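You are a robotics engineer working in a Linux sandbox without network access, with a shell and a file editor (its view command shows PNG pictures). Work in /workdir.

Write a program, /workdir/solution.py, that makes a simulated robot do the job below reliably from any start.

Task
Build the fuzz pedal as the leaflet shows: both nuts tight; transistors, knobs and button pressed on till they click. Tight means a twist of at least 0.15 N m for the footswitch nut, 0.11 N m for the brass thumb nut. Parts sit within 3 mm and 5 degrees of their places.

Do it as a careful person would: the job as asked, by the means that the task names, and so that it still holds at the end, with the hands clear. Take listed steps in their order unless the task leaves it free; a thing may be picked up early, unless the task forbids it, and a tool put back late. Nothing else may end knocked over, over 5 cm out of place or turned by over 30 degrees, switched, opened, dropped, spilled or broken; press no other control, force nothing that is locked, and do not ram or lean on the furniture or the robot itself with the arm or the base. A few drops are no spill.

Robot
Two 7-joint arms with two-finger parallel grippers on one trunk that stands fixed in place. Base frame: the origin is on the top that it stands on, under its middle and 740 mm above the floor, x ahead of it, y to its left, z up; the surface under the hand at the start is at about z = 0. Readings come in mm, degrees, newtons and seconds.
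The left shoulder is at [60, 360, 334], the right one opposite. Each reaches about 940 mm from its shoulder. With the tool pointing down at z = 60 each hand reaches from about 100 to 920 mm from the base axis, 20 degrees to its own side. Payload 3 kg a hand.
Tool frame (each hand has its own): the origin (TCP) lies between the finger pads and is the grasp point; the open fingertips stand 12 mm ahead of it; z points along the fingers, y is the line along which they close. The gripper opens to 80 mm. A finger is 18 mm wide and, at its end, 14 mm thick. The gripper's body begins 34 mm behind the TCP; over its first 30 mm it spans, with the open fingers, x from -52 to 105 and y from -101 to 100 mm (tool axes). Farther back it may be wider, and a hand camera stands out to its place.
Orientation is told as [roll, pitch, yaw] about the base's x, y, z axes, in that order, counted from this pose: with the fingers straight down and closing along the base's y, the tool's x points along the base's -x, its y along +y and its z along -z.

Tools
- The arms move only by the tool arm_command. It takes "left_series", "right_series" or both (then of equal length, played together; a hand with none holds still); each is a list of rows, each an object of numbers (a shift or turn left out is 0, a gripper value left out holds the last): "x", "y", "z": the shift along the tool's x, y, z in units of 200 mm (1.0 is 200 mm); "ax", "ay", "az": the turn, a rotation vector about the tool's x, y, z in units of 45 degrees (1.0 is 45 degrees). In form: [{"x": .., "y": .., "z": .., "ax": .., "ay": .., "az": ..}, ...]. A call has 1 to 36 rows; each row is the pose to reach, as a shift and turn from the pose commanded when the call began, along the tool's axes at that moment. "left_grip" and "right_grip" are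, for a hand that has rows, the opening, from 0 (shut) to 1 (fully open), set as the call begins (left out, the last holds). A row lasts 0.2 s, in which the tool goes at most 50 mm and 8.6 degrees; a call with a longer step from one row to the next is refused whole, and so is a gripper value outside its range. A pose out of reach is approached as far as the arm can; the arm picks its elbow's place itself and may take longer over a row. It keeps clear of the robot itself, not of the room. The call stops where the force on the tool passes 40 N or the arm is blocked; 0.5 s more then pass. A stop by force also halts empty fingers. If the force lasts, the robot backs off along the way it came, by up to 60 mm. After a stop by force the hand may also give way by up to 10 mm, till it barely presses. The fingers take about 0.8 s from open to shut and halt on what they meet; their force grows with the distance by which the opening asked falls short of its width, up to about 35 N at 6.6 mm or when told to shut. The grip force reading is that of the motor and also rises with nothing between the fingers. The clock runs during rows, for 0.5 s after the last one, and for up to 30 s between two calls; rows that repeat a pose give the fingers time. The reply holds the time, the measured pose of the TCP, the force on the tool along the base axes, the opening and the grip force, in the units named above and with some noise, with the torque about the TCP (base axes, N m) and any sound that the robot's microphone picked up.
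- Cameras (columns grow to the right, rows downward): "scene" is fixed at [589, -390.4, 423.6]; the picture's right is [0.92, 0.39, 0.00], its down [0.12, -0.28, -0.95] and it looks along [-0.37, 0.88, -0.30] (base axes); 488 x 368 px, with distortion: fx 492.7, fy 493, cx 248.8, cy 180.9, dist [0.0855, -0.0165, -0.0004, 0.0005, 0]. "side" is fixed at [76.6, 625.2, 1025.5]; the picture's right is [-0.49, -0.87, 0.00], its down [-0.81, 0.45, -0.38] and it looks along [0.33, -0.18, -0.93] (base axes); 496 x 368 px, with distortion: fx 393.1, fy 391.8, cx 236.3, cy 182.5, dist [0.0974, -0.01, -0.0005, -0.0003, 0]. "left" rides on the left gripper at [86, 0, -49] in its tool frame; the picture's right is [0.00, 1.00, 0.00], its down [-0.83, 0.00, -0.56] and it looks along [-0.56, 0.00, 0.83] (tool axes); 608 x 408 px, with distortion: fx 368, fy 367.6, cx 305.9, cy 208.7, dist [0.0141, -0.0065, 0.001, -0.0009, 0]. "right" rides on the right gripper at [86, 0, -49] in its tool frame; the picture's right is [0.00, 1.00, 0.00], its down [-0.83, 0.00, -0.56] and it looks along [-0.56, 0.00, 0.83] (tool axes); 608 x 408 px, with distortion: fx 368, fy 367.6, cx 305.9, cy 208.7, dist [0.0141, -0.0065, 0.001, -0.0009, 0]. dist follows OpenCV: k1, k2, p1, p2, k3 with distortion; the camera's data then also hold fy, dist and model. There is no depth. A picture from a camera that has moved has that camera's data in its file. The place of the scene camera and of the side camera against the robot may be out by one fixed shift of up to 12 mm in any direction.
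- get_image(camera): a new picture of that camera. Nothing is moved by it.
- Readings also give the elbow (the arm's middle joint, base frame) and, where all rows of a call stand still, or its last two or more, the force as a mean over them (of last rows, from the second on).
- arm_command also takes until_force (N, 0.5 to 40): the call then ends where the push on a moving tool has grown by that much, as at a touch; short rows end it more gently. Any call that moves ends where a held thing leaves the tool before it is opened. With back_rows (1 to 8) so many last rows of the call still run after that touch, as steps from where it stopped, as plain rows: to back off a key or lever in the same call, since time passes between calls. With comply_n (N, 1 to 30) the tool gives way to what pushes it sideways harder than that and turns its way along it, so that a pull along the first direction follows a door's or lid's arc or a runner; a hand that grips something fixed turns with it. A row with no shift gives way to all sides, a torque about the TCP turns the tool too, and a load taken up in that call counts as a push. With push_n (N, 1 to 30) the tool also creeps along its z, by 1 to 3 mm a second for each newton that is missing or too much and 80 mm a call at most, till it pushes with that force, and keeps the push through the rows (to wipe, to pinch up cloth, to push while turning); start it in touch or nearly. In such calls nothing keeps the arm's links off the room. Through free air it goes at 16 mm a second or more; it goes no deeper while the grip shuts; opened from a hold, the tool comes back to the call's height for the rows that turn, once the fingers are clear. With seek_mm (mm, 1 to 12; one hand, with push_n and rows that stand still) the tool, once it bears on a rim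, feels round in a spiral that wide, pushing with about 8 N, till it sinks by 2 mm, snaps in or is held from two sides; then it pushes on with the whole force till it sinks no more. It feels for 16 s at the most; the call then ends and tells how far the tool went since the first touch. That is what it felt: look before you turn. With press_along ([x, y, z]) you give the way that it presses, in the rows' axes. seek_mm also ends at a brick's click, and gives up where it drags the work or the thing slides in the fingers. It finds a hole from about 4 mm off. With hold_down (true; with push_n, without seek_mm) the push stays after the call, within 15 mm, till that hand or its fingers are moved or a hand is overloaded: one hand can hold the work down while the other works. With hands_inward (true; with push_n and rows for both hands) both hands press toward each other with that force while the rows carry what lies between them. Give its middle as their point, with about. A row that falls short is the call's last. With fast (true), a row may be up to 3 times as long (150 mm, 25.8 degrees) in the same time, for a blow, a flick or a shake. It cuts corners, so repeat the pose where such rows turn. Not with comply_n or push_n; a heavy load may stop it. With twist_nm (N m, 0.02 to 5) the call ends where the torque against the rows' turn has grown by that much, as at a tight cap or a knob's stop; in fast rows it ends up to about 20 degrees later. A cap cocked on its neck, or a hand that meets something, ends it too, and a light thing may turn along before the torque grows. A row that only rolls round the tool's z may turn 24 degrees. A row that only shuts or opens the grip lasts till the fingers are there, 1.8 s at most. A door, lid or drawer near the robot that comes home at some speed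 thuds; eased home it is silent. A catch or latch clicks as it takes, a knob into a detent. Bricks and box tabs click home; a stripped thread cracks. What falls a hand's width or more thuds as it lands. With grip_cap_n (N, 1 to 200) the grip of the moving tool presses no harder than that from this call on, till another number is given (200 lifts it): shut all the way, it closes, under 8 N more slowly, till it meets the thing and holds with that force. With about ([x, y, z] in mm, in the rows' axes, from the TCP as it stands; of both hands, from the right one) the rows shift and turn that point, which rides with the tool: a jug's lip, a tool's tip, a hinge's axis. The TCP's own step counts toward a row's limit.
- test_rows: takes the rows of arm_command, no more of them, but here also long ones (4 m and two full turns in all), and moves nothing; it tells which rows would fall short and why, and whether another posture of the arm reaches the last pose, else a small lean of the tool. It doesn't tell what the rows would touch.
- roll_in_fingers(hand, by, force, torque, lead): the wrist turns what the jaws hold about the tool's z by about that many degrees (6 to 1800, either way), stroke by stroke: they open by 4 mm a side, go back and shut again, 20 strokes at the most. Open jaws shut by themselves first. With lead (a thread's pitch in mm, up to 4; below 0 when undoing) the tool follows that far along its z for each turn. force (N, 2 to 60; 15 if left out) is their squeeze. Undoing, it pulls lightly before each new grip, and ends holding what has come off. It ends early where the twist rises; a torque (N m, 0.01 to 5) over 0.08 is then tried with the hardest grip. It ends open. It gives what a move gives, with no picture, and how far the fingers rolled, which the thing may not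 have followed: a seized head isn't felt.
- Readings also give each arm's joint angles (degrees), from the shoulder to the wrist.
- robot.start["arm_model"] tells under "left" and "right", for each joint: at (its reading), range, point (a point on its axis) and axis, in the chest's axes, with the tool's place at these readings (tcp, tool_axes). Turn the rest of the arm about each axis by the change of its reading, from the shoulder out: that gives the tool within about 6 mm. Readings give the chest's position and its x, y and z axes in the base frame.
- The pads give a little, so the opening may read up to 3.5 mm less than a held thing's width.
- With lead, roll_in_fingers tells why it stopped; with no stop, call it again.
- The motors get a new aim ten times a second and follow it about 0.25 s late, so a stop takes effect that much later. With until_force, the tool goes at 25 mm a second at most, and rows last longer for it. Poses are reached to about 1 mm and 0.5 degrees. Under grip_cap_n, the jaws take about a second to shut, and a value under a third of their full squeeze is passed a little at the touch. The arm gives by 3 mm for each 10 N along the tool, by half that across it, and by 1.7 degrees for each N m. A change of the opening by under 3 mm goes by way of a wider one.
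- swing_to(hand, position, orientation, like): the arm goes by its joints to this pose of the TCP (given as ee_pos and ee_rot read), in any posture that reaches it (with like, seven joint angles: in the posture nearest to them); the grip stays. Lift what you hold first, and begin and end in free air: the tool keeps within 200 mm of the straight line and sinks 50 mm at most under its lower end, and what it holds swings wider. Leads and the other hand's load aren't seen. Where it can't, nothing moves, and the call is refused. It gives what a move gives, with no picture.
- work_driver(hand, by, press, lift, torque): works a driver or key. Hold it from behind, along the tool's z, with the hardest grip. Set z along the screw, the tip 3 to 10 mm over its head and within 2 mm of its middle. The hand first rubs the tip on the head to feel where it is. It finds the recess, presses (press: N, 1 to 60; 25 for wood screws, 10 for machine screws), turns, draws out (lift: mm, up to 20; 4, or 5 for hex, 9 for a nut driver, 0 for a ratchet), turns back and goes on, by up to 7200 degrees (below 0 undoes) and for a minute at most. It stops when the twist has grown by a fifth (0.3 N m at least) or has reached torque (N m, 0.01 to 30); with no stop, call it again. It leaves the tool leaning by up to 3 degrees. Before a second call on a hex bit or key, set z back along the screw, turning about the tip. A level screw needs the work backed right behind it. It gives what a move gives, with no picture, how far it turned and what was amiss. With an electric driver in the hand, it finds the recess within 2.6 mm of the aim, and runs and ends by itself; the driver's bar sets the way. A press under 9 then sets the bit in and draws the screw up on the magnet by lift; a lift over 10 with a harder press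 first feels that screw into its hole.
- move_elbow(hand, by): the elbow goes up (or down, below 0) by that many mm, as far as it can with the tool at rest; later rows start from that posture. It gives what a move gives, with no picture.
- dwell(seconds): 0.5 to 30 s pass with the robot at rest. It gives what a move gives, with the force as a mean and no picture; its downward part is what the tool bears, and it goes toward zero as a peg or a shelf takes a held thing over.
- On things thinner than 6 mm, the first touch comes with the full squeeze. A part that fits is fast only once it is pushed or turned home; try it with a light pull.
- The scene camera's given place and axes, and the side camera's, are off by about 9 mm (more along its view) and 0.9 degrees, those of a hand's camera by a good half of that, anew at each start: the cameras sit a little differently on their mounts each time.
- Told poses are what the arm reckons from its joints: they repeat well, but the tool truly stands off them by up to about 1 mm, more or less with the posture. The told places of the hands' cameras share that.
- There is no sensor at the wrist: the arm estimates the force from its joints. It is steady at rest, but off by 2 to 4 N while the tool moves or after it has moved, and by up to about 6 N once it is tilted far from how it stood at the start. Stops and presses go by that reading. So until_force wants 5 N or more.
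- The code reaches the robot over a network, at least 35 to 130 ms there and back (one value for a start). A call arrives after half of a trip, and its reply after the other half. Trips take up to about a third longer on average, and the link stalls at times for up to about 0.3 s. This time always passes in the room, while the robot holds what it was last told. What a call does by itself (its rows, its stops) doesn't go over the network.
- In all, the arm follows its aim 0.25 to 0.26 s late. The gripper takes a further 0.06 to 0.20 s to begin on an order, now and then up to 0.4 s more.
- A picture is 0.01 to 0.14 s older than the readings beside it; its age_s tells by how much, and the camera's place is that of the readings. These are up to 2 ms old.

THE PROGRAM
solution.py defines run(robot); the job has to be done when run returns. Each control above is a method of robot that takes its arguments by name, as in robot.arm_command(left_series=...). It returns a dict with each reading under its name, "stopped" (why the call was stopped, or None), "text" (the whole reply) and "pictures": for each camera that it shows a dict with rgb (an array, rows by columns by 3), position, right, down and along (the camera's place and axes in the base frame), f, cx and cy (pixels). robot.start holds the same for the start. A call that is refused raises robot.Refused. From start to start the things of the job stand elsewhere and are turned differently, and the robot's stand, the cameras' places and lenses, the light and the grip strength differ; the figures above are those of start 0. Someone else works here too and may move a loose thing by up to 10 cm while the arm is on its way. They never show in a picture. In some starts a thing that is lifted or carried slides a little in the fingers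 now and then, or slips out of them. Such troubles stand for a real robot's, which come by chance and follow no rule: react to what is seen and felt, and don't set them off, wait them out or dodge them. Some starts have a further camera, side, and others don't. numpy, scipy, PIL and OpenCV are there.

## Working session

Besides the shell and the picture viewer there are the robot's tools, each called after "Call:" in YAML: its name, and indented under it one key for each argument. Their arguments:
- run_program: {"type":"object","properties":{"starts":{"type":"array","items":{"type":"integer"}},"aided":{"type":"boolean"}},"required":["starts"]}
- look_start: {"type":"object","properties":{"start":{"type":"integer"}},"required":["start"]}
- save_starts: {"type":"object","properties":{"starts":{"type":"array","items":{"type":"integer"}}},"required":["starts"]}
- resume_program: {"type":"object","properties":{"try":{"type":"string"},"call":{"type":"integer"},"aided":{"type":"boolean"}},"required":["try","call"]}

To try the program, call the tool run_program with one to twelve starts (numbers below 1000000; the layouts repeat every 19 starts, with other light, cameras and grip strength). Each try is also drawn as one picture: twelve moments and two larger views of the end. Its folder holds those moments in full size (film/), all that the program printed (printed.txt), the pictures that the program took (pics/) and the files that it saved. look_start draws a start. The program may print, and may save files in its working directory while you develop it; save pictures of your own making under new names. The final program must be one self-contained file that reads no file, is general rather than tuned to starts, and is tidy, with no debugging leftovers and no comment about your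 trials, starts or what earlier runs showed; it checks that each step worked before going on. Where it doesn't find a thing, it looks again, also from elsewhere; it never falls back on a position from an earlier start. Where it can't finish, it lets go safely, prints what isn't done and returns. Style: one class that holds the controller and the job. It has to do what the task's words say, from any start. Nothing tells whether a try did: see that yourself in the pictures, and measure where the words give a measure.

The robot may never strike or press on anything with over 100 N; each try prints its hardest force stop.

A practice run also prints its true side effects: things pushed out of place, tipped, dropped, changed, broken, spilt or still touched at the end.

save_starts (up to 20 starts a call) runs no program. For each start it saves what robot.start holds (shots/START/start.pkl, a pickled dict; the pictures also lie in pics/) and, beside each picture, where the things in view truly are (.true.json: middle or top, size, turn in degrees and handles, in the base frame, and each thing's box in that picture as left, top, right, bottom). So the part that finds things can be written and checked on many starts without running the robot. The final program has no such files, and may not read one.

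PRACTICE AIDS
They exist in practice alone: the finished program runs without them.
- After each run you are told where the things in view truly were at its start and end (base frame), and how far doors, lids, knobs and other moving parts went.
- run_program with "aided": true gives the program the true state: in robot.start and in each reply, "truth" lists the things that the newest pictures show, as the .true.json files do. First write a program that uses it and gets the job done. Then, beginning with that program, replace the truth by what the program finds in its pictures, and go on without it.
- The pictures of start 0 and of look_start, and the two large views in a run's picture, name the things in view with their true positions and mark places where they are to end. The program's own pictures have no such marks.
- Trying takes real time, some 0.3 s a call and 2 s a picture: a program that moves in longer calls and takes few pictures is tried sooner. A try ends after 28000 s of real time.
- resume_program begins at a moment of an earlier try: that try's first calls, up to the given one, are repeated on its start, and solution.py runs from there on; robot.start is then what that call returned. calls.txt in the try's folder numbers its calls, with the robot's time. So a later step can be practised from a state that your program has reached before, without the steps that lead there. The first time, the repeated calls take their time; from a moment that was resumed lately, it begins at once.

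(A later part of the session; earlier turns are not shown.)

```bash
cd /workdir; for f in $(ls src/*.py | head -3); do echo "#### $f"; cat $f; done
```

```text
#### src/00_head.py
"""Build the fuzz pedal as its leaflet shows.

Lengths are in mm, poses are 4 x 4 matrices in the base frame. A part's frame has its origin under
its middle, z up and x towards the end of the pedal that carries the tall stud.
"""
import heapq
from itertools import islice
from types import SimpleNamespace

import cv2
import numpy as np
from scipy.spatial.transform import Rotation


def box(x, y, length, width, low, high):
    return ('box', x, y, length / 2, width / 2, low, high)


def cylinder(x, y, diameter, low, high, top_diameter=None):
    return ('cylinder', x, y, diameter / 2, (top_diameter or diameter) / 2, low, high)


def rim(x, y, diameter, height):
    return ('rim', x, y, diameter / 2, diameter / 2, height, height)


def frame(x=0.0, y=0.0, z=0.0, yaw=0.0, pitch=0.0, roll=0.0):
    pose = np.eye(4)
    pose[:3, :3] = Rotation.from_euler('xyz', [roll, pitch, yaw], degrees=True).as_matrix()
    pose[:3, 3] = x, y, z
    return pose


def nudge(vector):
    """The pose made of a shift and a rotation vector in degrees."""
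    pose = np.eye(4)
    pose[:3, :3] = cv2.Rodrigues(np.radians(np.array(vector[3:], float)))[0]
    pose[:3, 3] = vector[:3]
    return pose


def offset(start, end):
    """Shift and rotation vector (degrees) from one pose to another, along the first one's axes."""
    change = inverse(start) @ end
    return np.r_[change[:3, 3], Rotation.from_matrix(change[:3, :3]).as_rotvec(degrees=True)]


def carry(pose, points):
    moved = points @ np.swapaxes(pose[..., :3, :3], -1, -2)
    return moved + (pose[:3, 3] if pose.ndim == 2 else pose[:, None, :3, 3])


def above(pose, rise):
    """The tool pose drawn back along the fingers till it is so much higher."""
    pose = np.array(pose)
    pose[..., :3, 3] += pose[..., :3, 2] * rise / np.minimum(pose[..., 2:3, 2], -0.5)
    return pose


def heading(pose):
    return np.degrees(np.arctan2(pose[1, 0], pose[0, 0]))


def length(vectors):
    return np.sqrt((np.asarray(vectors) ** 2).sum(-1))


def solid(*gaps):
    """Signed distance from a box, given the distances from its faces."""
    gaps = np.array(gaps)
    return np.sqrt((np.maximum(gaps, 0) ** 2).sum(0)) + np.minimum(gaps.max(0), 0)


inverse = np.linalg.inv
BOTH = (1, -1)
HANDS = ('left', 'right')
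FIXED = (0, 0, 0, 0, 0, 0)
DOWN = np.diag([-1.0, 1.0, -1.0, 1.0])

# The arm's links as (offset along x, twist about x, offset along z), and balls that cover each link.
LINKS = [(0, 0, 0), (0, -90, 0), (0, 90, 316), (82.5, 90, 0), (-82.5, -90, 384), (0, 90, 0), (88, 90, 0)]
WRIST_TO_TCP = 207
BALLS = np.array(
    [(0, 0, y, z, r) for y, z, r in ((-75, 0, 60), (-30, -50, 60), (0, -120, 60), (0, -180, 60))]
    + [(1, 0, y, z, r) for y, z, r in ((0, 75, 60), (-55, 35, 60), (-120, 0, 60), (-175, 0, 60))]
    + [(2, 0, 0, -85, 58), (2, 45, 30, -40, 56), (2, 82, 58, 0, 58)]
    + [(3, 0, 0, 56, 58), (3, -45, 45, 30, 56), (3, -82, 95, 0, 60)]
    + [(4, 0, 0, -220, 60), (4, 0, 45, -170, 50), (4, 0, 82, -120, 36), (4, 0, 92, -65, 40), (4, 0, 75, 0, 56)]
    + [(5, 0, 0, 5, 54), (5, 85, 32, 0, 52), (5, 88, -15, 0, 48), (6, 0, 0, 75, 48)]
    + [(7, 0, y, z, r) for y in (-74, -38, 0, 38, 74) for z, r in ((-62, 30), (-95, 33))]
    + [(7, 0, 64, -122, 30), (7, 0, -64, -122, 30), (7, -28, 0, -62, 30), (7, -28, 0, -92, 30)]
    + [(7, 93, 0, -72, 25), (7, 50, 0, -100, 20), (7, 0, 0, -8, 20)], float)
HAND_CORNERS = np.array([(-52, y, z) for y in (-22, 0, 22) for z in (-46, -100)] + [(93.5, 0, -48), (112, 0, -80)]
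                        + [(x, y, -38) for x in (-28, 28) for y in range(-100, 101, 25)])
OUTER_BALLS = slice(18, None)
INNER_BALLS = slice(0, 9)
PARKED = np.radians([0, -30, 0, -105, 0, 90, 0])

SHAPES = {
    'base': [box(0, 0, 180, 64, 2.5, 6), box(-62, 0, 27.8, 27.8, 6, 24.7), box(-62, 0, 21.6, 21.6, 24.7, 24.7),
             cylinder(-14, 0, 6, 6, 43), cylinder(70, 0, 6, 6, 55.8)]
    + [cylinder(x, 20 * side, 5, 6, 26) for x in (-4, 64) for side in BOTH]
    + [box(30 + 26.6 * end, 0, 2.8, 33.6, 6, 13.7) for end in BOTH]
    + [box(30 + 20.1 * end, 15.4 * side, 15.8, 2.8, 6, 13.7) for end in BOTH for side in BOTH],
    'battery': [box(0, 0, 48.5, 26.5, 0, 17.5)],
    'board': [box(0, 0, 103, 46, 0, 1.65), rim(-41.5, 0, 7.8, 1.65), rim(42.5, 0, 7.8, 1.65)]
    + [piece for side in BOTH for piece in (
        cylinder(-17.5, 13.5 * side, 16, 1.65, 6.1), rim(-17.5, 13.5 * side, 10.45, 6.1),
        cylinder(10.5, 14.5 * side, 15.8, 1.65, 18.15), cylinder(10.5, 14.5 * side, 6, 18.15, 34.8))],
    'transistor': [cylinder(0, 0, 9.5, 0, 14.3)],
    'spacer': [cylinder(0, 0, 13, 0, 16.4), rim(0, 0, 7, 16.4)],
    'footswitch': [box(0, 0, 19.6, 19.6, 0, 27), cylinder(0, 0, 11.2, 27, 40), cylinder(0, 0, 7.7, 40, 49)],
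    'cover': [box(0, 0, 172, 56, 0, 43), rim(-62, 0, 13.4, 43), rim(70, 0, 7.5, 43),
              rim(38, 14.5, 8.75, 43), rim(38, -14.5, 8.75, 43)],
    'thumb nut': [cylinder(0, 0, 15.6, 0, 10), rim(0, 0, 6.7, 10)],
    'footswitch nut': [cylinder(0, 0, 23.2, 0, 8.4), rim(0, 0, 12.6, 8.4)],
    'knob': [cylinder(0, 0, 17, 0, 14, 15), rim(0, 0, 11, 14.3)],
    'button': [cylinder(0, 0, 22, 0, 10)],
    'guitar knob': [cylinder(0, 0, 23.5, 0, 15, 22), rim(0, 0, 17.2, 15.5)],
    'guitar switch tip': [cylinder(0, 0, 12, 0, 17.2, 6.4)],
}
# The colours of each kind of thing and where they show; the first one is where the search for it starts.
PAINT = {
    'cover': [('yellow', rim(-42, 0, 8, 43)), ('yellow', box(0, 0, 164, 49, 43, 43)), ('plain', box(0, 0, 220, 104, 22, 22)),
              ('dark', rim(-62, 0, 3, 43))],
    'base': [('dark', rim(-62, 0, 8, 18)), ('dark', box(-62, 0, 24.5, 24.5, 24, 24)), ('dark', box(3.4, 0, 0.1, 30, 12, 12)),
             ('dark', box(56.6, 0, 0.1, 30, 12, 12)), ('not dark', box(-62, 0, 46, 54, 6, 6)), ('plain', box(30, 0, 24, 14, 6, 6))],
    'board': [('green', rim(32, 0, 4, 1)), ('green', box(0, 0, 97, 40, 1, 1)), ('plain', box(0, 0, 115, 58, 0, 0)),
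              ('light', rim(-17.5, 13.5, 13.2, 6)), ('light', rim(-17.5, -13.5, 13.2, 6))],
    'battery': [('green', rim(16, 0, 4, 17.5)), ('green', box(0, 0, 42, 22, 17.5, 17.5)), ('plain', box(0, 0, 68, 46, 9, 9))],
    'footswitch': [('blue', rim(0, 0, 16, 14)), ('blue', box(0, 0, 17, 17, 26, 26)), ('plain', rim(0, 0, 50, 14))],
    'transistor': [('red', rim(0, 0, 4, 12)), ('plain', rim(0, 0, 24, 8))],
    'thumb nut': [('yellow', rim(0, 0, 12, 9)), ('plain', rim(0, 0, 28, 5))],
    'spacer': [('light', rim(0, 0, 10, 16.7)), ('not light', rim(0, 0, 2, 16.7)), ('not light', rim(0, 0, 24, 14))],
    'knob': [('light', rim(0, 0, 13.5, 14)), ('not light', rim(0, 0, 28, 10)), ('not dark', rim(0, 0, 4, 14.7))],
    'footswitch nut': [('odd', rim(0, 0, 19, 9)), ('not light', rim(0, 0, 4, 9)), ('table', rim(0, 0, 42, 4)),
                       ('plain', rim(0, 0, 19, 9))],
    'button': [('dark', rim(0, 0, 17, 9)), ('dark', rim(0, 0, 7, 11)), ('not dark', rim(0, 0, 38, 5))],
    'guitar knob': [('dark', rim(0, 0, 21.5, 12)), ('not dark', rim(0, 0, 9, 15)), ('not dark', rim(0, 0, 42, 7))],
    'guitar switch tip': [('light', rim(0, 0, 4, 14)), ('not light', rim(0, 0, 20, 10))],
}
# Points that are white on the battery's label, and green when it lies the other way round.
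LABEL = np.array([(x, y, 17.5) for x, y in ((-5.5, 5), (2.5, 8), (2.5, 2.3), (-1, 2.2), (-2.7, -5), (2, -6.7))])
ANY_TURN = tuple(range(0, 360, 15))
SYMMETRY = {'base': (0,), 'battery': (0,), 'board': (0,), 'cover': (0,), 'footswitch': (0, 90, 180, 270)}
SEARCH_TURNS = {**dict.fromkeys(SYMMETRY, (-6, -3, 0, 3, 6)), 'footswitch': range(-42, 45, 7)}
# How a part is held: where (x, y), how far the fingertips stay over its foot, its width there, and the
# hand's turns. The first hold is for fitting the part, the others only for fetching it from a tight corner.
HOLDS = {
    'base': [(-14, 0, 30, 6, ANY_TURN[::2]), (-62, 0, 10, 27.8, (0, 90, 180, 270))],
    'battery': [(0, 0, 4, 26.5, (0, 180)), (0, 0, 4, 48, (90, 270)), (14, 0, 4, 26.5, (0, 180)), (-14, 0, 4, 26.5, (0, 180))],
    'board': [(10.5, 0, 5, 44.8, (0, 180))] + [(10.5, 14.5 * side, 20, 6, ANY_TURN[::2]) for side in BOTH],
    'transistor': [(0, 0, 6.5, 9.6, (0,)), (0, 0, 2, 9.6, (0,))],
    'spacer': [(0, 0, 5, 13, (0,)), (0, 0, 2, 13, (0,))],
    'footswitch': [(0, 0, 10, 19.8, (0,)), (0, 0, 28, 11.8, (0, 22, 45, 68))],
    'cover': [(x, 0, 20, 56, (0, 180)) for x in (22, -22, 48, -48, 72, -72)],
    'thumb nut': [(0, 0, 2.5, 16, (0,))],
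    'footswitch nut': [(0, 0, 2.5, 24, (0,))],
    'knob': [(0, 0, 3, 16.5, (0,))],
    'button': [(0, 0, 2.5, 22, (0,))],
}
# Leans of the hand, each with how far the part then stands ahead of the grasp point.
LEANS = [(0, 0), (-18, 0), (20, 0), (-34, 0), (40, 0), (-34, 4), (55, 3), (-34, 7), (55, 7)]
PECKS = [(0, 0), (1, 0), (-1, 0), (0, 1), (0, -1), (1.4, 1), (-1.4, -1), (1.4, -1), (-1.4, 1), (2.2, 0), (-2.2, 0)]
CALIBRATION_VIEWS = [(0, 0, (-70, -20, 200)), (0, 0, (70, -20, 200)), (60, 30, (0, 0, 200)), (120, 0, (0, -55, 170)),
                     (180, 25, (-70, -20, 210)), (180, 25, (70, -20, 210)), (240, 0, (0, 25, 220)), (300, 30, (0, -45, 190))]
HOVER = 72
ATTEMPTS = 7
WALL_GAP = 14
LARGE = ('cover', 'board', 'base')
# The leaflet's steps: part, what it goes on, its seat there, how far over the seat it is still clear, and the way.
STEPS = [SimpleNamespace(kind=kind, host=host, seat=frame(*seat), entry=entry, way=way) for kind, host, seat, entry, way in (
    ('battery', 'base', (30, 0, 6), 8, 'lay'),
    ('board', 'base', (27.5, 0, 26), 31, 'lay'),
    ('transistor', 'board', (-17.5, 13.5, 1.65), 4.5, 'press'),
    ('transistor', 'board', (-17.5, -13.5, 1.65), 4.5, 'press'),
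    ('spacer', 'base', (-14, 0, 27.65), 16.5, 'lay'),
    ('spacer', 'base', (70, 0, 27.65), 29.5, 'lay'),
    ('footswitch', 'base', (-62, 0, 18), 7, 'lay'),
    ('cover', 'base', (0, 0, 6), 62, 'lay'),
    ('thumb nut', 'cover', (70, 0, 43), 8, 'screw'),
    ('footswitch nut', 'cover', (-62, 0, 43), 20, 'screw'),
    ('knob', 'cover', (38, 14.5, 45), 11, 'press'),
    ('knob', 'cover', (38, -14.5, 45), 11, 'press'),
    ('button', 'cover', (-62, 0, 54), 9, 'press'))]
TIGHT = {'thumb nut': 0.11, 'footswitch nut': 0.15}
STRANGERS = ['guitar knob'] * 3 + ['guitar switch tip']
#### src/10_init.py
LEAFLET_LEAN = np.radians(27)
TRAVEL_FLOOR = 74


class PedalBuilder:
    """Controls both arms, finds the parts with the hand cameras and builds the pedal."""

    def __init__(self, robot):
        self.robot = robot
        self.wall = 530.0
        self.leaflet = frame(450, 600)
        self.things = [SimpleNamespace(kind=kind, pose=None, seat=None, near=None)
                       for kind in ['base'] + [step.kind for step in STEPS] + STRANGERS]
        self.things[0].seat = np.eye(4)
        self.random, self.whim = np.random.default_rng(1), 0.0
        self.known_edges, self.fittings = {}, []
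        self.arms = [self.make_arm(hand) for hand in HANDS]

    def log(self, *words):
        print(*words)

    def trace(self, *words):
        pass

#### src/20_arm.py
    # ---------------------------------------------------------------- kinematics

    def make_arm(self, hand):
        model = self.robot.start['arm_model'][hand]
        side = -1 if hand == 'left' else 1
        sign = np.array([side, 1, side, -1, side, -1, side])
        zero = np.array([0, 0, 0, 0, 0, 180, 45 * side])
        limits = np.sort(np.radians(np.array(model['range']) * sign[:, None] + zero[:, None]), axis=1)
        arm = SimpleNamespace(
            name=hand, sign=sign, zero=zero, low=limits[:, 0], high=limits[:, 1],
            shoulder=np.add(model['point'][0], self.robot.start['chest position']),
            flange=frame(z=WRIST_TO_TCP), calibrated=False, load=None, roadmap=None, refused=[],
            parked=PARKED + np.radians(zero) * (np.arange(7) == 6))
        arm.low[4], arm.high[4], arm.high[5] = np.radians([-135, 135, 195])
        self.note(self.robot.start, arm)
        arm.flange = frame(z=WRIST_TO_TCP, yaw=45 * round(heading(inverse(self.links(arm, arm.q)[0, 7]) @ arm.pose) / 45))
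        arm.aim, arm.camera = arm.pose, inverse(arm.pose) @ self.camera_pose(self.robot.start['pictures'][hand])
        return arm

    @staticmethod
    def links(arm, postures):
        """The frames of the seven links and of the tool, for each posture."""
        postures = np.atleast_2d(postures)
        frames = np.zeros((len(postures), 8, 4, 4))
        pose = np.eye(4)
        pose[:3, 3] = arm.shoulder
        for joint, (along, twist, up) in enumerate(LINKS):
            c, s = np.cos(postures[:, joint]), np.sin(postures[:, joint])
            ct, st = np.cos(np.radians(twist)), np.sin(np.radians(twist))
            step = np.zeros((len(postures), 4, 4))
            step[:, :3, 0] = np.c_[c, s * ct, s * st]
            step[:, :3, 1] = np.c_[-s, c * ct, c * st]
            step[:, :3, 2] = 0, -st, ct
            step[:, :, 3] = along, -st * up, ct * up, 1
            pose = frames[:, joint] = pose @ step
        frames[:, 7] = pose @ arm.flange
        return frames

    @staticmethod
    def postures(arm, poses, step=5):
        """All postures that give the tool poses, by the last joint's angle, and the pose that each one gives."""
        last = np.arange(arm.low[6] + 0.05, arm.high[6], np.radians(step))
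        index = np.repeat(np.arange(len(poses)), len(last))
        q7 = np.tile(last, len(poses))[:, None]
        hub = (np.asarray(poses) @ inverse(arm.flange))[index]
        x6 = hub[:, :3, 0] * np.cos(q7) - hub[:, :3, 1] * np.sin(q7)
        y6 = -hub[:, :3, 2]
        z6 = np.cross(x6, y6)
        reach = hub[:, :3, 3] - LINKS[6][0] * x6 - arm.shoulder
        bend, upper, fore = LINKS[3][0], LINKS[2][2], LINKS[4][2]
        a, b = np.hypot(upper, bend), np.hypot(fore, bend)
        found = []

        def dot(u, v):
            return (u * v).sum(1, keepdims=True)

        with np.errstate(invalid='ignore', divide='ignore'):
            q4 = np.arccos((a * a + b * b - dot(reach, reach)) / (2 * a * b))
            q4 += np.arctan2(upper, bend) + np.arctan2(fore, bend) - 2 * np.pi
            across = bend * (np.cos(q4) - 1) + upper * np.sin(q4)
            along = fore - bend * np.sin(q4) + upper * np.cos(q4)
            spread = np.arccos(along / np.hypot(dot(reach, x6), dot(reach, y6)))
            for wrist in BOTH:
                q6 = (np.arctan2(dot(reach, x6), dot(reach, y6)) + wrist * spread + 1) % (2 * np.pi) - 1
                z5 = x6 * np.sin(q6) + y6 * np.cos(q6)
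                x4 = (reach - along * z5) / across
                q5 = np.arctan2(dot(x4, z6), dot(x4, x6 * np.cos(q6) - y6 * np.sin(q6)))
                z3, x3 = x4 * np.sin(q4) + z5 * np.cos(q4), x4 * np.cos(q4) - z5 * np.sin(q4)
                for lean in BOTH:
                    q1, q2 = np.arctan2(lean * z3[:, 1:2], lean * z3[:, :1]), lean * np.arccos(z3[:, 2:])
                    x2 = np.c_[np.cos(q1) * np.cos(q2), np.sin(q1) * np.cos(q2), -np.sin(q2)]
                    q3 = np.arctan2(x3[:, 1:2] * np.cos(q1) - x3[:, :1] * np.sin(q1), dot(x3, x2))
< truncated lines 287-302 >
...        step = rates @ np.linalg.solve(rates.transpose(0, 2, 1) @ rates + 1e-4 * np.eye(6), error[..., None])
            step = step[..., 0] * np.minimum(1, 0.3 / (np.abs(step).max(1) + 1e-9))
            postures += step
            if np.abs(error).max() < 1e-3:
                break
        inside = ((postures > arm.low + 0.015) & (postures < arm.high - 0.015)).all(1)
        return postures, inside & (np.abs(error).max(1) < 3e-3)

    def balls(self, arm, postures):
        frames = self.links(arm, postures)[:, BALLS[:, 0].astype(int)]
        return (frames[..., :3, :3] @ BALLS[:, 1:4, None])[..., 0] + frames[..., :3, 3]

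    # ---------------------------------------------------------------- clearances

    def room_gap(self, points):
        """Distance of points from the walls, the leaflets, the mast and the feet of both arms."""
        x, y, z = np.moveaxis(points, -1, 0)
        u, v, _ = np.moveaxis(carry(inverse(self.leaflet), points), -1, 0)
        gaps = [self.wall - y, y + 540, self.leaflet[0, 3] + 205 - x,
                solid(z * np.sin(LEAFLET_LEAN) - u * np.cos(LEAFLET_LEAN), v - 210, z - 268),
                solid(np.hypot(x, y) - 50, z - 70), solid(np.abs(x + 24) - 96, np.abs(y) - 28, np.abs(z - 92) - 16),
                np.hypot(x + 15 + 0.1 * z, y) - 28]
        for arm in self.arms:
            ahead, aside = x - arm.shoulder[0], y - arm.shoulder[1]
            gaps.append(solid(np.hypot(ahead - np.clip(ahead, -90, 0), aside) - 73 + 0.08 * z.clip(0, 140), z - 140))
            gaps.append(solid(np.abs(ahead + 70) - 88, np.abs(aside) - 94, z - 22))
        return np.min(gaps, 0)

    def tool_gap(self, poses, load=None, floor=-100.0):
        """The least distance of the hand and its load from the room, and from the zone that the robot keeps free."""
        hand = BALLS[BALLS[:, 0] == 7]
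        balls, corners = carry(poses, hand[:, 1:4]), carry(poses, HAND_CORNERS)
        gaps = np.minimum(self.room_gap(balls), balls[..., 2] - floor) - hand[:, 4]
        gaps[:, -1] += 10
        gaps = [gaps] + [length(corners[..., :2] - arm.shoulder[:2] * (0.9, 0.98)) - 89 for arm in self.arms]
        if load:
            points = carry(poses @ load.grip, self.cloud(load.kind, 25))
            gaps.append(np.minimum(self.room_gap(points) + 8, points[..., 2] - floor))
        return np.hstack(gaps).min(1)

    def arm_gap(self, arm, postures, floor=-100.0, beside=None):
        """The least distance of the arm from the room and the robot, and of the hand and its load from a floor.

        The other arm is taken as parked, unless its posture is given.
        """
        postures = np.atleast_2d(postures)
        balls, radius = self.balls(arm, postures), BALLS[:, 4]
        other, limb = self.other(arm), (BALLS[:, 0] > 0) & (BALLS[:, 0] < 7)
        gap = (np.minimum(self.room_gap(balls[:, limb]), balls[:, limb, 2] - 45) - radius[limb]).min(1)
        folded = np.degrees(postures[:, 3] - 0.3 * postures[:, 4]) + 179
        gap = np.min([gap, self.wall - 60 - balls[:, 0, 1], 12 + 6 * folded], 0)
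        for mine, theirs, sizes in ((OUTER_BALLS, balls[:, INNER_BALLS], radius[INNER_BALLS] + 8),
                                    (slice(4, None), self.balls(other, other.parked if beside is None else beside), radius + 5)):
            own = balls[:, mine]
            square = (own ** 2).sum(2)[:, :, None] + (theirs ** 2).sum(2)[:, None] - 2 * own @ theirs.transpose(0, 2, 1)
            gap = np.minimum(gap, (np.sqrt(square.clip(0)) - radius[mine, None] - sizes).min((1, 2)))
        return np.minimum(gap, self.tool_gap(self.links(arm, postures)[:, 7], arm.load, floor))

    def cloud(self, kind, step=3.0):
        """Points on a part's edges and sides and, for the cover, on its top."""
        solids = SHAPES[kind] + [rim(x, y, 2 * a, z) for form, x, y, a, _, low, high in SHAPES[kind] if form == 'cylinder'
                                 for z in np.arange(low + 2 * step, high, 2 * step)]
        if kind == 'cover':
            solids.append(box(0, 0, 140, 20, 43, 43))
        return self.edges(solids, step)[:, :3]

    def hand_gap(self, poses, opening, things):
        """For each tool pose, how near the hand is to the things; below zero if it meets the table."""
        poses, half = np.asarray(poses), opening / 2
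        corners = np.vstack([HAND_CORNERS] + [(x, side * (half + 14), 12) for x in (-9, 9) for side in BOTH])
        gaps = np.where(carry(poses, corners)[..., 2].min(1) > 1, 100.0, -1.0)
        for thing in things:
            near = (length(thing.pose[:3, 3] - poses[:, :3, 3]) < 230) & (gaps > 0)
            points = carry(thing.pose, self.cloud(thing.kind))
            x, y, z = np.moveaxis((points - poses[near, None, :3, 3]) @ poses[near, :3, :3], -1, 0)
            y = np.abs(y)
            parts = [solid(np.abs(x) - 9, np.abs(y - half - 7) - 7, z - 12), solid(np.abs(x) - 32, y - 102, z + 34),
                     solid(np.abs(x) - 11, np.abs(y - half - 15) - 11, z + 10), solid(np.abs(x - 26) - 78, y - 22, z + 46)]
            gaps[near] = np.minimum(gaps[near], np.min(parts, (0, 2)))
        return gaps

    def other(self, arm):
        return self.arms[arm is self.arms[0]]

    # ---------------------------------------------------------------- moving

    @staticmethod
    def note(reply, arm):
        roll, pitch, yaw = reply[arm.name + '_ee_rot']
        arm.pose = frame(*reply[arm.name + '_ee_pos'], yaw, pitch, roll) @ DOWN
        arm.q = np.radians(np.array(reply[arm.name + '_joint angles']) * arm.sign + arm.zero)
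        arm.gap = reply[arm.name + '_finger_gap']
        arm.force = np.array(reply[arm.name + '_force'])
        arm.twist = reply[arm.name + '_wrist_torque'][2]

    def call(self, control, **arguments):
        reply = getattr(self.robot, control)(**arguments)
        for arm in self.arms:
            self.note(reply, arm)
        return reply

    def send(self, arm, changes, opening=None, **options):
        """Play rows of shifts and turns; the reply tells whether they were stopped."""
        options[arm.name + '_series'] = [dict(zip(('x', 'y', 'z', 'ax', 'ay', 'az'), row.tolist()))
                                         for row in np.array(changes) / np.repeat([200, 45], 3)]
        if opening is not None:
            options[arm.name + '_grip'] = float(np.clip(opening / 80, 0, 1))
        reply = self.call('arm_command', **options)
        arm.aim = arm.pose if reply['stopped'] or 'out of reach' in reply['text'] else arm.aim @ nudge(changes[-1])
        self.check_load(arm, reply)
        if reply['stopped'] and not options.keys() & {'until_force', 'twist_nm'}:
            raise RuntimeError('the hand was stopped on its way')
        return reply

    def check_load(self, arm, reply):
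        if arm.load and (arm.gap < arm.load.width - 3 or 'left the tool' in str(reply['stopped'])):
            thing, arm.load = arm.load, None
            self.lose(thing, arm.pose[:3, 3])
            raise RuntimeError(f'the {thing.kind} slipped out of the fingers')

    def move(self, arm, *poses, step=35.0, opening=None, **options):
        """Take the tool straight to one pose after the other."""
        rows = [np.zeros(6)]
        for pose in poses:
            leg = offset(arm.aim, pose) - rows[-1]
            count = int(np.clip(np.ceil(max(length(leg[:3]) / step, length(leg[3:]) / 7)), 1, 36 // len(poses)))
            rows += list(rows[-1] + np.linspace(0, 1, count + 1)[1:, None] * leg)
        return self.send(arm, rows[1:] or rows, opening, **options)

    def roll(self, arm, angle, opening=None, **options):
        """Set the fingers, then roll the tool about its own axis."""
        angles = np.linspace(0, angle, int(abs(angle) / 23) + 2)
        return self.send(arm, angles[:, None] * (0, 0, 0, 0, 0, 1), opening, **options)

    def settle(self, arm, pose):
        """Go to a pose in free air and take out what the arm is then still off by."""
        reply = self.move(arm, pose)
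        for _ in range(2):
            error = offset(arm.pose, pose)
            if reply['stopped'] or length(error[:2]) < 0.6 and abs(error[2]) < 1.5 and length(error[3:]) < 0.5:
                break
            reply = self.move(arm, arm.aim @ nudge(error))
        return reply

    @staticmethod
    def allowed(arm, postures):
        """Which postures are not like one to which the robot refused to swing."""
        return np.all([np.abs(postures - old).max(1) > 0.35 for old in arm.refused] + [np.ones(len(postures))], 0)

    def route(self, arm, goal):
        """Postures by which the arm can swing to the goal, clear of everything, or None."""
        def gaps(postures):
            return self.arm_gap(arm, postures, TRAVEL_FLOOR - 20, self.other(arm).q)

        ends = np.array([arm.q, goal])
        margin = min(20.0, gaps(ends).min() - 2)
        if arm.roadmap is None:
            random = np.random.default_rng(0)
            side = np.sign(arm.shoulder[1])
            poses = [frame(x, y * side, z, yaw) @ DOWN for x, y, z, yaw in
                     random.uniform([150, -100, 200, -180], [560, 480, 620, 180], (400, 4))]
            arm.roadmap = random.permutation(self.postures(arm, poses, 25)[0])[:900]
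        tools = self.links(arm, ends)[:, 7]
        nodes = [arm.parked[None], arm.roadmap]
        for shift in ((0, 0, 30), (0, 0, 60), (0, 0, 130), (60, 0, 100), (-50, 0, 100), (60, -60, 100), (60, 60, 100)):
            lifted, reached = self.follow(arm, ends, frame(*shift) @ tools)
            nodes.append(lifted[reached])
        nodes = np.vstack(nodes)
        nodes = np.vstack([ends, nodes[(gaps(nodes) > 25) & self.allowed(arm, nodes)]])
        weights = np.array([1.5, 1.5, 1.5, 1.2, 1, 1, 0.5])
        remaining = length((nodes - goal) * weights)
        tolls = 0.3 + bool(arm.load) * (self.links(arm, nodes)[:, 7, 2, 3] - tools[:, 2, 3].max()).clip(0) / 100
        queue, parents = [(0.0, 0.0, 0, 0)], {}
        for _ in range(4000):
            if not queue:
                break
            _, cost, node, parent = heapq.heappop(queue)
            if node in parents:
                continue
            count = int(np.abs(nodes[node] - nodes[parent]).max() / 0.05) + 2
            leg = np.linspace(nodes[parent], nodes[node], count)
            near = np.minimum(length(leg - ends[0]), length(leg - ends[1]))
            if node and (gaps(leg) < np.minimum(20, margin + 30 * near)).any():
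                continue
            parents[node] = parent
            if node == 1:
                path = [1]
                while path[0]:
                    path.insert(0, parents[path[0]])
                return nodes[path]
            costs = cost + length((nodes - nodes[node]) * weights) + tolls
            for after in np.r_[1, np.argsort(costs + remaining)[:30], np.argsort(costs)[:30]]:
                heapq.heappush(queue, (costs[after] + 1.5 * remaining[after], costs[after], after, node))
        return None

    def swing(self, arm, start, end):
        """Swing along one leg of a route; False if the arm did not get to its end."""
        track = self.links(arm, np.linspace(start, end, 9))[:, 7]
        bow = track[:, :3, 3] - np.linspace(track[0, :3, 3], track[-1, :3, 3], 9)
        if length(bow).max() > 120 or track[:, 2, 3].min() < track[[0, -1], 2, 3].min() - 30:
            return self.swing(arm, start, (start + end) / 2) and self.swing(arm, (start + end) / 2, end)
        angles = Rotation.from_matrix((track[-1] @ DOWN)[:3, :3]).as_euler('xyz', degrees=True)
        try:
            reply = self.call('swing_to', hand=arm.name, position=track[-1, :3, 3].tolist(),
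                              orientation=angles.tolist(), like=((np.degrees(end) - arm.zero) * arm.sign).tolist())
        except self.robot.Refused as refusal:
            self.trace('swing refused', refusal, arm, np.degrees(arm.q).round(1).tolist(), np.degrees(end).round(1).tolist())
            return False
        there = not reply['stopped'] and length(offset(arm.pose, track[-1])[:3]) < 8
        self.trace('swing', arm, end, there)
        arm.aim = track[-1] if there else arm.pose
        self.check_load(arm, reply)
        return there

    def travel(self, arm, goal):
        """Park the other arm and swing to a posture; False if there is no way."""
        other = self.other(arm)
        if goal is not arm.parked and np.abs(other.q - other.parked).max() > 0.3 and not self.travel(other, other.parked):
            return False
        for _ in range(3):
            if np.abs(arm.q - goal).max() < 0.01:
                return True
            path = self.route(arm, goal)
            if path is None:
                break
            missed = next((end for start, end in zip(path, path[1:]) if not self.swing(arm, start, end)), None)
            if missed is None:
                return True
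            if (missed == goal).all():
                break
            arm.refused.append(missed)
        arm.refused.append(goal)
        return False

    def options(self, arm, poses, rise=0.0, margin=12.0, start=None):
        """The best posture for each tool pose that the arm can take and also reach from `rise` above it.

        Gives (cost, index of the pose, posture above it), cheapest first. Postures like `start` are cheaper.
        """
        poses = np.reshape(poses, (-1, 4, 4))
        free = np.flatnonzero(self.tool_gap(poses) > margin) if len(poses) else []
        if not len(free):
            return []
        low, index = self.postures(arm, poses[free], 5 if len(free) < 40 else 10)
        if not len(low):
            return []
        index = free[index]
        slack = np.minimum(low - arm.low, arm.high - low)
        cost = (np.clip(0.45 - slack, 0, None) ** 2).sum(1) * 25 + 0.25 * (low[:, [2, 4]] ** 2).sum(1)
        cost += 8 * np.clip(low[:, 3] + 0.8, 0, None) + self.whim * self.random.random(len(poses))[index]
        cost += 0.12 * length(low - arm.q) if start is None else 0.6 * length((low - start) * (1, 1, 1, 1, 1, 1, 0.3))
        gap = np.concatenate([self.arm_gap(arm, low[first:first + 500]) for first in range(0, len(low), 500)])
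        cost += (np.clip(45 - gap, 0, None) / 20) ** 2
        order = np.lexsort((cost, index))
        order = order[gap[order] > margin]
        order = order[np.arange(len(order)) - np.searchsorted(index[order], index[order]) < 8]
        high, index, cost = low[order], index[order], cost[order]
        for share in (0.5, 1) if rise and len(order) else ():
            high, reached = self.follow(arm, high, above(poses[index], rise * share))
            cost = np.where(reached & (self.arm_gap(arm, high) > margin), cost, np.inf)
        best, usable = {}, np.flatnonzero(np.isfinite(cost) & self.allowed(arm, high))
        for i in usable[np.argsort(cost[usable])]:
            best.setdefault(index[i], (cost[i], index[i], high[i]))
        return list(best.values())
```

```bash
cd /workdir; sed -n 70,95p src/20_arm.py; cat src/30_see.py
```

```text
                    q1, q2 = np.arctan2(lean * z3[:, 1:2], lean * z3[:, :1]), lean * np.arccos(z3[:, 2:])
                    x2 = np.c_[np.cos(q1) * np.cos(q2), np.sin(q1) * np.cos(q2), -np.sin(q2)]
                    q3 = np.arctan2(x3[:, 1:2] * np.cos(q1) - x3[:, :1] * np.sin(q1), dot(x3, x2))
                    found.append(np.c_[q1, q2, q3, q4, q5, q6, q7])
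        found, index = np.vstack(found), np.tile(index, 4)
        valid = ((found > arm.low + 0.04) & (found < arm.high - 0.04)).all(1)
        return found[valid], index[valid]

    def follow(self, arm, postures, poses):
        """The postures that the arm takes on a short straight move to the poses, and whether it gets there."""
        postures = np.atleast_2d(postures).copy()
        for _ in range(10):
            frames = self.links(arm, postures)
            tool = frames[:, 7]
            turn = Rotation.from_matrix(poses[..., :3, :3] @ tool[:, :3, :3].transpose(0, 2, 1)).as_rotvec()
            error = np.c_[(poses[..., :3, 3] - tool[:, :3, 3]) / 300, turn]
            axes = frames[:, :7, :3, 2]
            rates = np.concatenate([np.cross(axes, tool[:, None, :3, 3] - frames[:, :7, :3, 3]) / 300, axes], 2)
            step = rates @ np.linalg.solve(rates.transpose(0, 2, 1) @ rates + 1e-4 * np.eye(6), error[..., None])
            step = step[..., 0] * np.minimum(1, 0.3 / (np.abs(step).max(1) + 1e-9))
            postures += step
            if np.abs(error).max() < 1e-3:
                break
        inside = ((postures > arm.low + 0.015) & (postures < arm.high - 0.015)).all(1)
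        return postures, inside & (np.abs(error).max(1) < 3e-3)


    # ---------------------------------------------------------------- seeing

    def look(self, arm):
        picture = self.robot.get_image(camera=arm.name)['pictures'][arm.name]
        return self.make_view(arm, picture)

    @staticmethod
    def make_view(arm, picture):
        rgb = cv2.GaussianBlur(np.asarray(picture['rgb'], np.float32), (0, 0), 0.6)
        fingers = [box(0, side * (arm.gap / 2 + 8), 20, 17, -40, 13) for side in BOTH]
        screens = [(fingers, np.eye(4))] + ([(SHAPES[arm.load.kind], arm.load.grip)] if arm.load else [])
        return SimpleNamespace(
            arm=arm, tool=arm.pose, rgb=rgb, screens=screens, load=arm.load, lines=None, tints=None,
            focal=np.array([picture['f'], picture.get('fy', picture['f'])]),
            centre=np.array([picture['cx'], picture['cy']]), bend=picture.get('dist', np.zeros(5)))

    @staticmethod
    def project(view, points, into=None):
        local = carry(inverse(view.tool @ view.arm.camera) if into is None else into, points)
        depth = np.maximum(local[..., 2], 1)
        x, y = local[..., 0] / depth, local[..., 1] / depth
        square = np.minimum(x * x + y * y, 2)
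        k1, k2, p1, p2 = view.bend[:4]
        scale = 1 + square * (k1 + k2 * square) + 2 * (p2 * x + p1 * y)
        return np.stack([(x * scale + p2 * square) * view.focal[0] + view.centre[0],
                         (y * scale + p1 * square) * view.focal[1] + view.centre[1]], -1)

    @staticmethod
    def framed(view, pixels, border=5):
        height, width = np.array(view.rgb.shape[:2]) - 1
        return (np.abs(pixels[..., 0] - width / 2) < width / 2 - border) & (np.abs(pixels[..., 1] - height / 2) < height / 2 - border)

    @staticmethod
    def sample(view, pixels, image=None):
        grid = pixels.reshape(len(pixels), -1, 2).astype(np.float32)
        values = cv2.remap(view.rgb if image is None else image, grid, None, cv2.INTER_LINEAR)
        return values.reshape(*pixels.shape[:-1], -1)

    @staticmethod
    def stroke(start, end, step):
        """Points along a straight edge, each with its direction."""
        span = np.subtract(end, start)
        size = length(span)
        count = int(np.ceil(size / step / (1 + size / 80)))
        return np.r_[start, span / max(size, 1e-6)] + np.r_[span, 0, 0, 0] * ((np.arange(count) + 0.5) / max(count, 1))[:, None]

    def edges(self, solids, step):
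        """Points on the edges of the solids, each with its direction."""
        key, found = (*solids, step), []
        if key not in self.known_edges:
            for form, x, y, a, b, low, high in solids:
                if form == 'box':
                    ring = [(x - a, y - b), (x + a, y - b), (x + a, y + b), (x - a, y + b)]
                    for corner, before in zip(ring, ring[-1:] + ring):
                        found.append(self.stroke((*corner, low), (*corner, high), step))
                        found += [self.stroke((*corner, z), (*before, z), step) for z in {low, high}]
                else:
                    turn = np.linspace(0, 2 * np.pi, max(12, int(2 * np.pi * a / step)), endpoint=False)
                    c, s = np.cos(turn), np.sin(turn)
                    found += [np.c_[x + r * c, y + r * s, z + 0 * c, -s, c, 0 * c] for z, r in {(low, a), (high, b)}]
            self.known_edges[key] = np.vstack(found)
        return self.known_edges[key]

    def flanks(self, solids, eye, step):
        """Points on the sides of the cylinders as they are seen from the eye, each with its direction."""
        found = [np.zeros((0, 6))]
        for _, x, y, a, b, low, high in (each for each in solids if each[0] == 'cylinder'):
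            toward = np.arctan2(eye[1] - y, eye[0] - x)
            aside = np.arccos(a / max(a, np.hypot(eye[0] - x, eye[1] - y)))
            for angle in (toward - aside, toward + aside):
                c, s = np.cos(angle), np.sin(angle)
                found.append(self.stroke((x + a * c, y + a * s, low), (x + b * c, y + b * s, high), step))
        return np.vstack(found)

    @staticmethod
    def hidden(points, eye, solids, grow=-0.1):
        """Which points have one of the solids between them and the eye."""
        rays = eye - points
        rays[np.abs(rays) < 1e-9] = 1e-9
        covered = np.zeros(len(points), bool)
        for form, x, y, a, b, low, high in solids:
            if low == high:
                continue
            if form == 'cylinder':
                a = b = min(a, b)
            one = (np.array([x - a - grow, y - b - grow, low - 0.01]) - points) / rays
            two = (np.array([x + a + grow, y + b + grow, high + grow]) - points) / rays
            enter, leave = np.minimum(one, two), np.maximum(one, two)
            if form == 'cylinder':
                off = points[:, :2] - (x, y)
                square, mixed = (rays[:, :2] ** 2).sum(1), (off * rays[:, :2]).sum(1)
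                root = np.sqrt(np.maximum(mixed ** 2 - square * ((off ** 2).sum(1) - (a + grow) ** 2), 0))
                enter[:, :2], leave[:, :2] = ((-mixed - root) / square)[:, None], ((root - mixed) / square)[:, None]
            covered |= np.maximum(enter.max(1), 0) < np.minimum(leave.min(1), 1)
        return covered

    @staticmethod
    def round_off(points, directions, eye, radius=2.0):
        """The battery's edge points moved onto the outline of its rounded edges, and which ones lie on it."""
        half = np.abs(points).max(0) / (1, 1, 2)
        points = points - (0, 0, half[2])
        core = points.clip(radius - half, half - radius)
        normals = np.cross(directions, eye - core - (0, 0, half[2]))
        normals *= np.sign((normals * (points - core)).sum(1, keepdims=True)) / length(normals)[:, None]
        seen = (normals * (points - core) >= 0).all(1) & ((points == core).sum(1) == 1)
        return core + radius * normals + (0, 0, half[2]), seen

    def in_sight(self, view, points, thing=None):
        """Which points are in the picture and not behind the fingers, their load or a known thing."""
        eye = (view.tool @ view.arm.camera)[:3, 3]
        seen = self.framed(view, self.project(view, points))
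        screens = [(solids, view.tool @ pose) for solids, pose in view.screens[:1 if thing and thing is view.load else 2]]
        screens += [(SHAPES[other.kind], other.pose) for other in self.known(thing)
                    if len(points) and length(other.pose[:3, 3] - points).min() < 160]
        for solids, pose in screens:
            into = inverse(pose)
            seen &= ~self.hidden(carry(into, points), carry(into, eye), solids, 0.3)
        return seen

    def outline(self, view, thing, pose=None, step=1.2):
        """The thing's edge points that show in the picture: in its own frame, as pixels, and their normals."""
        pose = thing.pose if pose is None else pose
        eye = (inverse(pose) @ view.tool @ view.arm.camera)[:3, 3]
        points, directions = np.hsplit(np.vstack([self.edges(SHAPES[thing.kind], step), self.flanks(SHAPES[thing.kind], eye, step)]), 2)
        if thing.kind == 'battery':
            points, seen = self.round_off(points, directions, eye)
        else:
            seen = ~self.hidden(points, eye, SHAPES[thing.kind])
        seen &= self.in_sight(view, carry(pose, points), thing)
        pixels = self.project(view, carry(pose, points[seen]))
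        along = self.project(view, carry(pose, points[seen] + 0.05 * directions[seen])) - pixels
        return points[seen], pixels, along[:, ::-1] * (-1, 1) / (length(along)[:, None] + 1e-9)

    def nearest_edges(self, view, pixels, normals, reach):
        """How far along its normal each pixel is from an edge in the picture, and how clear that edge is."""
        steps = np.arange(-reach - 1, reach + 1.01, 0.5)
        colours = self.sample(view, pixels[:, None] + steps[:, None] * normals[:, None])
        slope = length(colours[:, 2:] - colours[:, :-2])
        contrast = slope / (colours[:, 1:-1].mean(2) + 25)
        peaks = (slope[:, 1:-1] >= slope[:, :-2]) & (slope[:, 1:-1] > slope[:, 2:])
        merit = peaks * np.minimum(contrast[:, 1:-1], 0.3) * np.exp(-1.5 * (steps[2:-2] / reach) ** 2)
        rows, best = np.arange(len(pixels)), merit.argmax(1) + 1
        before, peak, after = slope[rows, best - 1], slope[rows, best], slope[rows, best + 1]
        misses = steps[best + 1] + 0.25 * (before - after) / np.minimum(before - 2 * peak + after, -1e-6)
        return misses, np.clip((contrast[rows, best] - 0.03) / 0.1, 0, 1) * peaks.any(1)

    def fit(self, things, views, spread, camera_spread=FIXED, reaches=(4, 2.5, 1.5, 1.5), guides=None):
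        """Shift the things, and the camera on its mount, till their edges lie on those of the pictures.

        The spreads say how far each may be off along and about its axes. Gives the share of edge
        points that were found, and their number.
        """
        arm = views[0].arm
        stiffness = 2 / (np.r_[np.tile(spread, len(things)), camera_spread] + 1e-4) ** 2
        total = np.zeros(len(stiffness))
        for reach in reaches:
            blocks = []
            for number, thing in enumerate(things):
                for view, guide in zip(views, guides or views):
                    points, pixels, normals = self.outline(view, thing)
                    if len(points) < 4:
                        continue
                    into = inverse(view.tool @ arm.camera) @ thing.pose
                    local = carry(into, points)
                    pull = np.c_[normals, -(normals * local[:, :2]).sum(1) / local[:, 2]] * view.focal[0] / local[:, 2:]
                    rates = np.zeros((len(points), len(total)))
                    own = pull @ into[:3, :3]
                    rates[:, 6 * number:6 * number + 6] = np.c_[own, np.radians(np.cross(points, own))]
                    rates[:, -6:] = -np.c_[pull, np.radians(np.cross(local, pull))]
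                    misses, clear = self.nearest_edges(view, pixels, normals, reach)
                    if guides:
                        misses, clear = ((self.project(view, points, guide) - pixels) * normals).sum(1), clear * 0 + 1
                    blocks.append((rates, misses, clear))
            if not blocks:
                return 0.0, 0
            rates, misses, clear = map(np.concatenate, zip(*blocks))
            change = np.zeros(len(total))
            for _ in range(8):
                weighted = rates.T * (clear / (1 + ((misses - rates @ change) / (reach / 3.5)) ** 2) ** 2)
                change = np.linalg.solve(weighted @ rates + np.diag(stiffness), weighted @ misses - stiffness * total)
            total += change
            for thing, own in zip(things, change.reshape(-1, 6)):
                thing.pose = thing.pose @ nudge(own)
            arm.camera = arm.camera @ nudge(change[-6:])
        return np.mean(np.minimum(2 * clear, 1) * (np.abs(misses - rates @ change) < 0.9)), len(misses)

    @staticmethod
    def line_maps(view):
        """For two tolerances and eight directions, how clearly (0 to 255) an edge with that normal is near each pixel."""
        if view.lines is None:
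            level = cv2.blur(view.rgb.mean(2), (3, 3)) + 25
            across, down = (cv2.Sobel(view.rgb, -1, *order, scale=1 / 8) / level[..., None] for order in ((1, 0), (0, 1)))
            maps = []
            for angle in np.arange(8) * np.pi / 8:
                c, s = float(np.cos(angle)), float(np.sin(angle))
                normal, along = (np.sqrt(cv2.transform(slope * slope, np.ones((1, 3))))
                                 for slope in (across * c + down * s, down * c - across * s))
                merit = np.clip((normal - 1.3 * along - 0.015) * 2550, 0, 255).astype(np.uint8)
                maps.append([cv2.GaussianBlur(cv2.dilate(merit, np.ones((size, size))), (0, 0), 0.5 * size) for size in (3, 6)])
            view.lines = np.swapaxes(maps, 0, 1)
        return view.lines

    def match(self, view, thing, pose, shifts, tolerance):
        """How well the thing's edges fit the picture at each shift from the pose."""
        points, _, normals = self.outline(view, thing, pose, 2.5)
        if len(points) < 8:
            return np.zeros(len(shifts))
        keep = slice(None, None, len(points) // 120 + 1)
        pixels = self.project(view, carry(pose, points[keep]) + shifts[:, None])
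        turn = np.round(np.arctan2(normals[keep, 1], normals[keep, 0]) * 8 / np.pi).astype(int) % 8
        inside = self.framed(view, pixels, 1)
        columns, rows = np.moveaxis(np.round(pixels).astype(int) * inside[..., None], -1, 0)
        return (self.line_maps(view)[tolerance][turn, rows, columns] * inside).mean(1) / 255

    def search(self, view, thing, radius, turns=(0,)):
        """Put the thing where it fits the picture best, within the radius and among the turns."""
        pixel = length((view.tool @ view.arm.camera - thing.pose)[:3, 3]) / view.focal[0]
        tolerance = int(radius > 25 * pixel)
        steps = np.arange(0, radius, (2 * tolerance + 1.5) * pixel)
        steps = np.r_[-steps[:0:-1], steps]
        shifts = np.stack(np.meshgrid(steps, steps, 0), -1).reshape(-1, 3)
        shifts = shifts[length(shifts) <= radius]
        poses = [frame(*thing.pose[:3, 3], turn) @ frame(*-thing.pose[:3, 3]) @ thing.pose for turn in turns]
        scores = np.array([self.match(view, thing, pose, shifts, tolerance) for pose in poses])
        turn, shift = np.unravel_index(scores.argmax(), scores.shape)
        thing.pose = frame(*shifts[shift]) @ poses[turn]
        return scores.max()
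```

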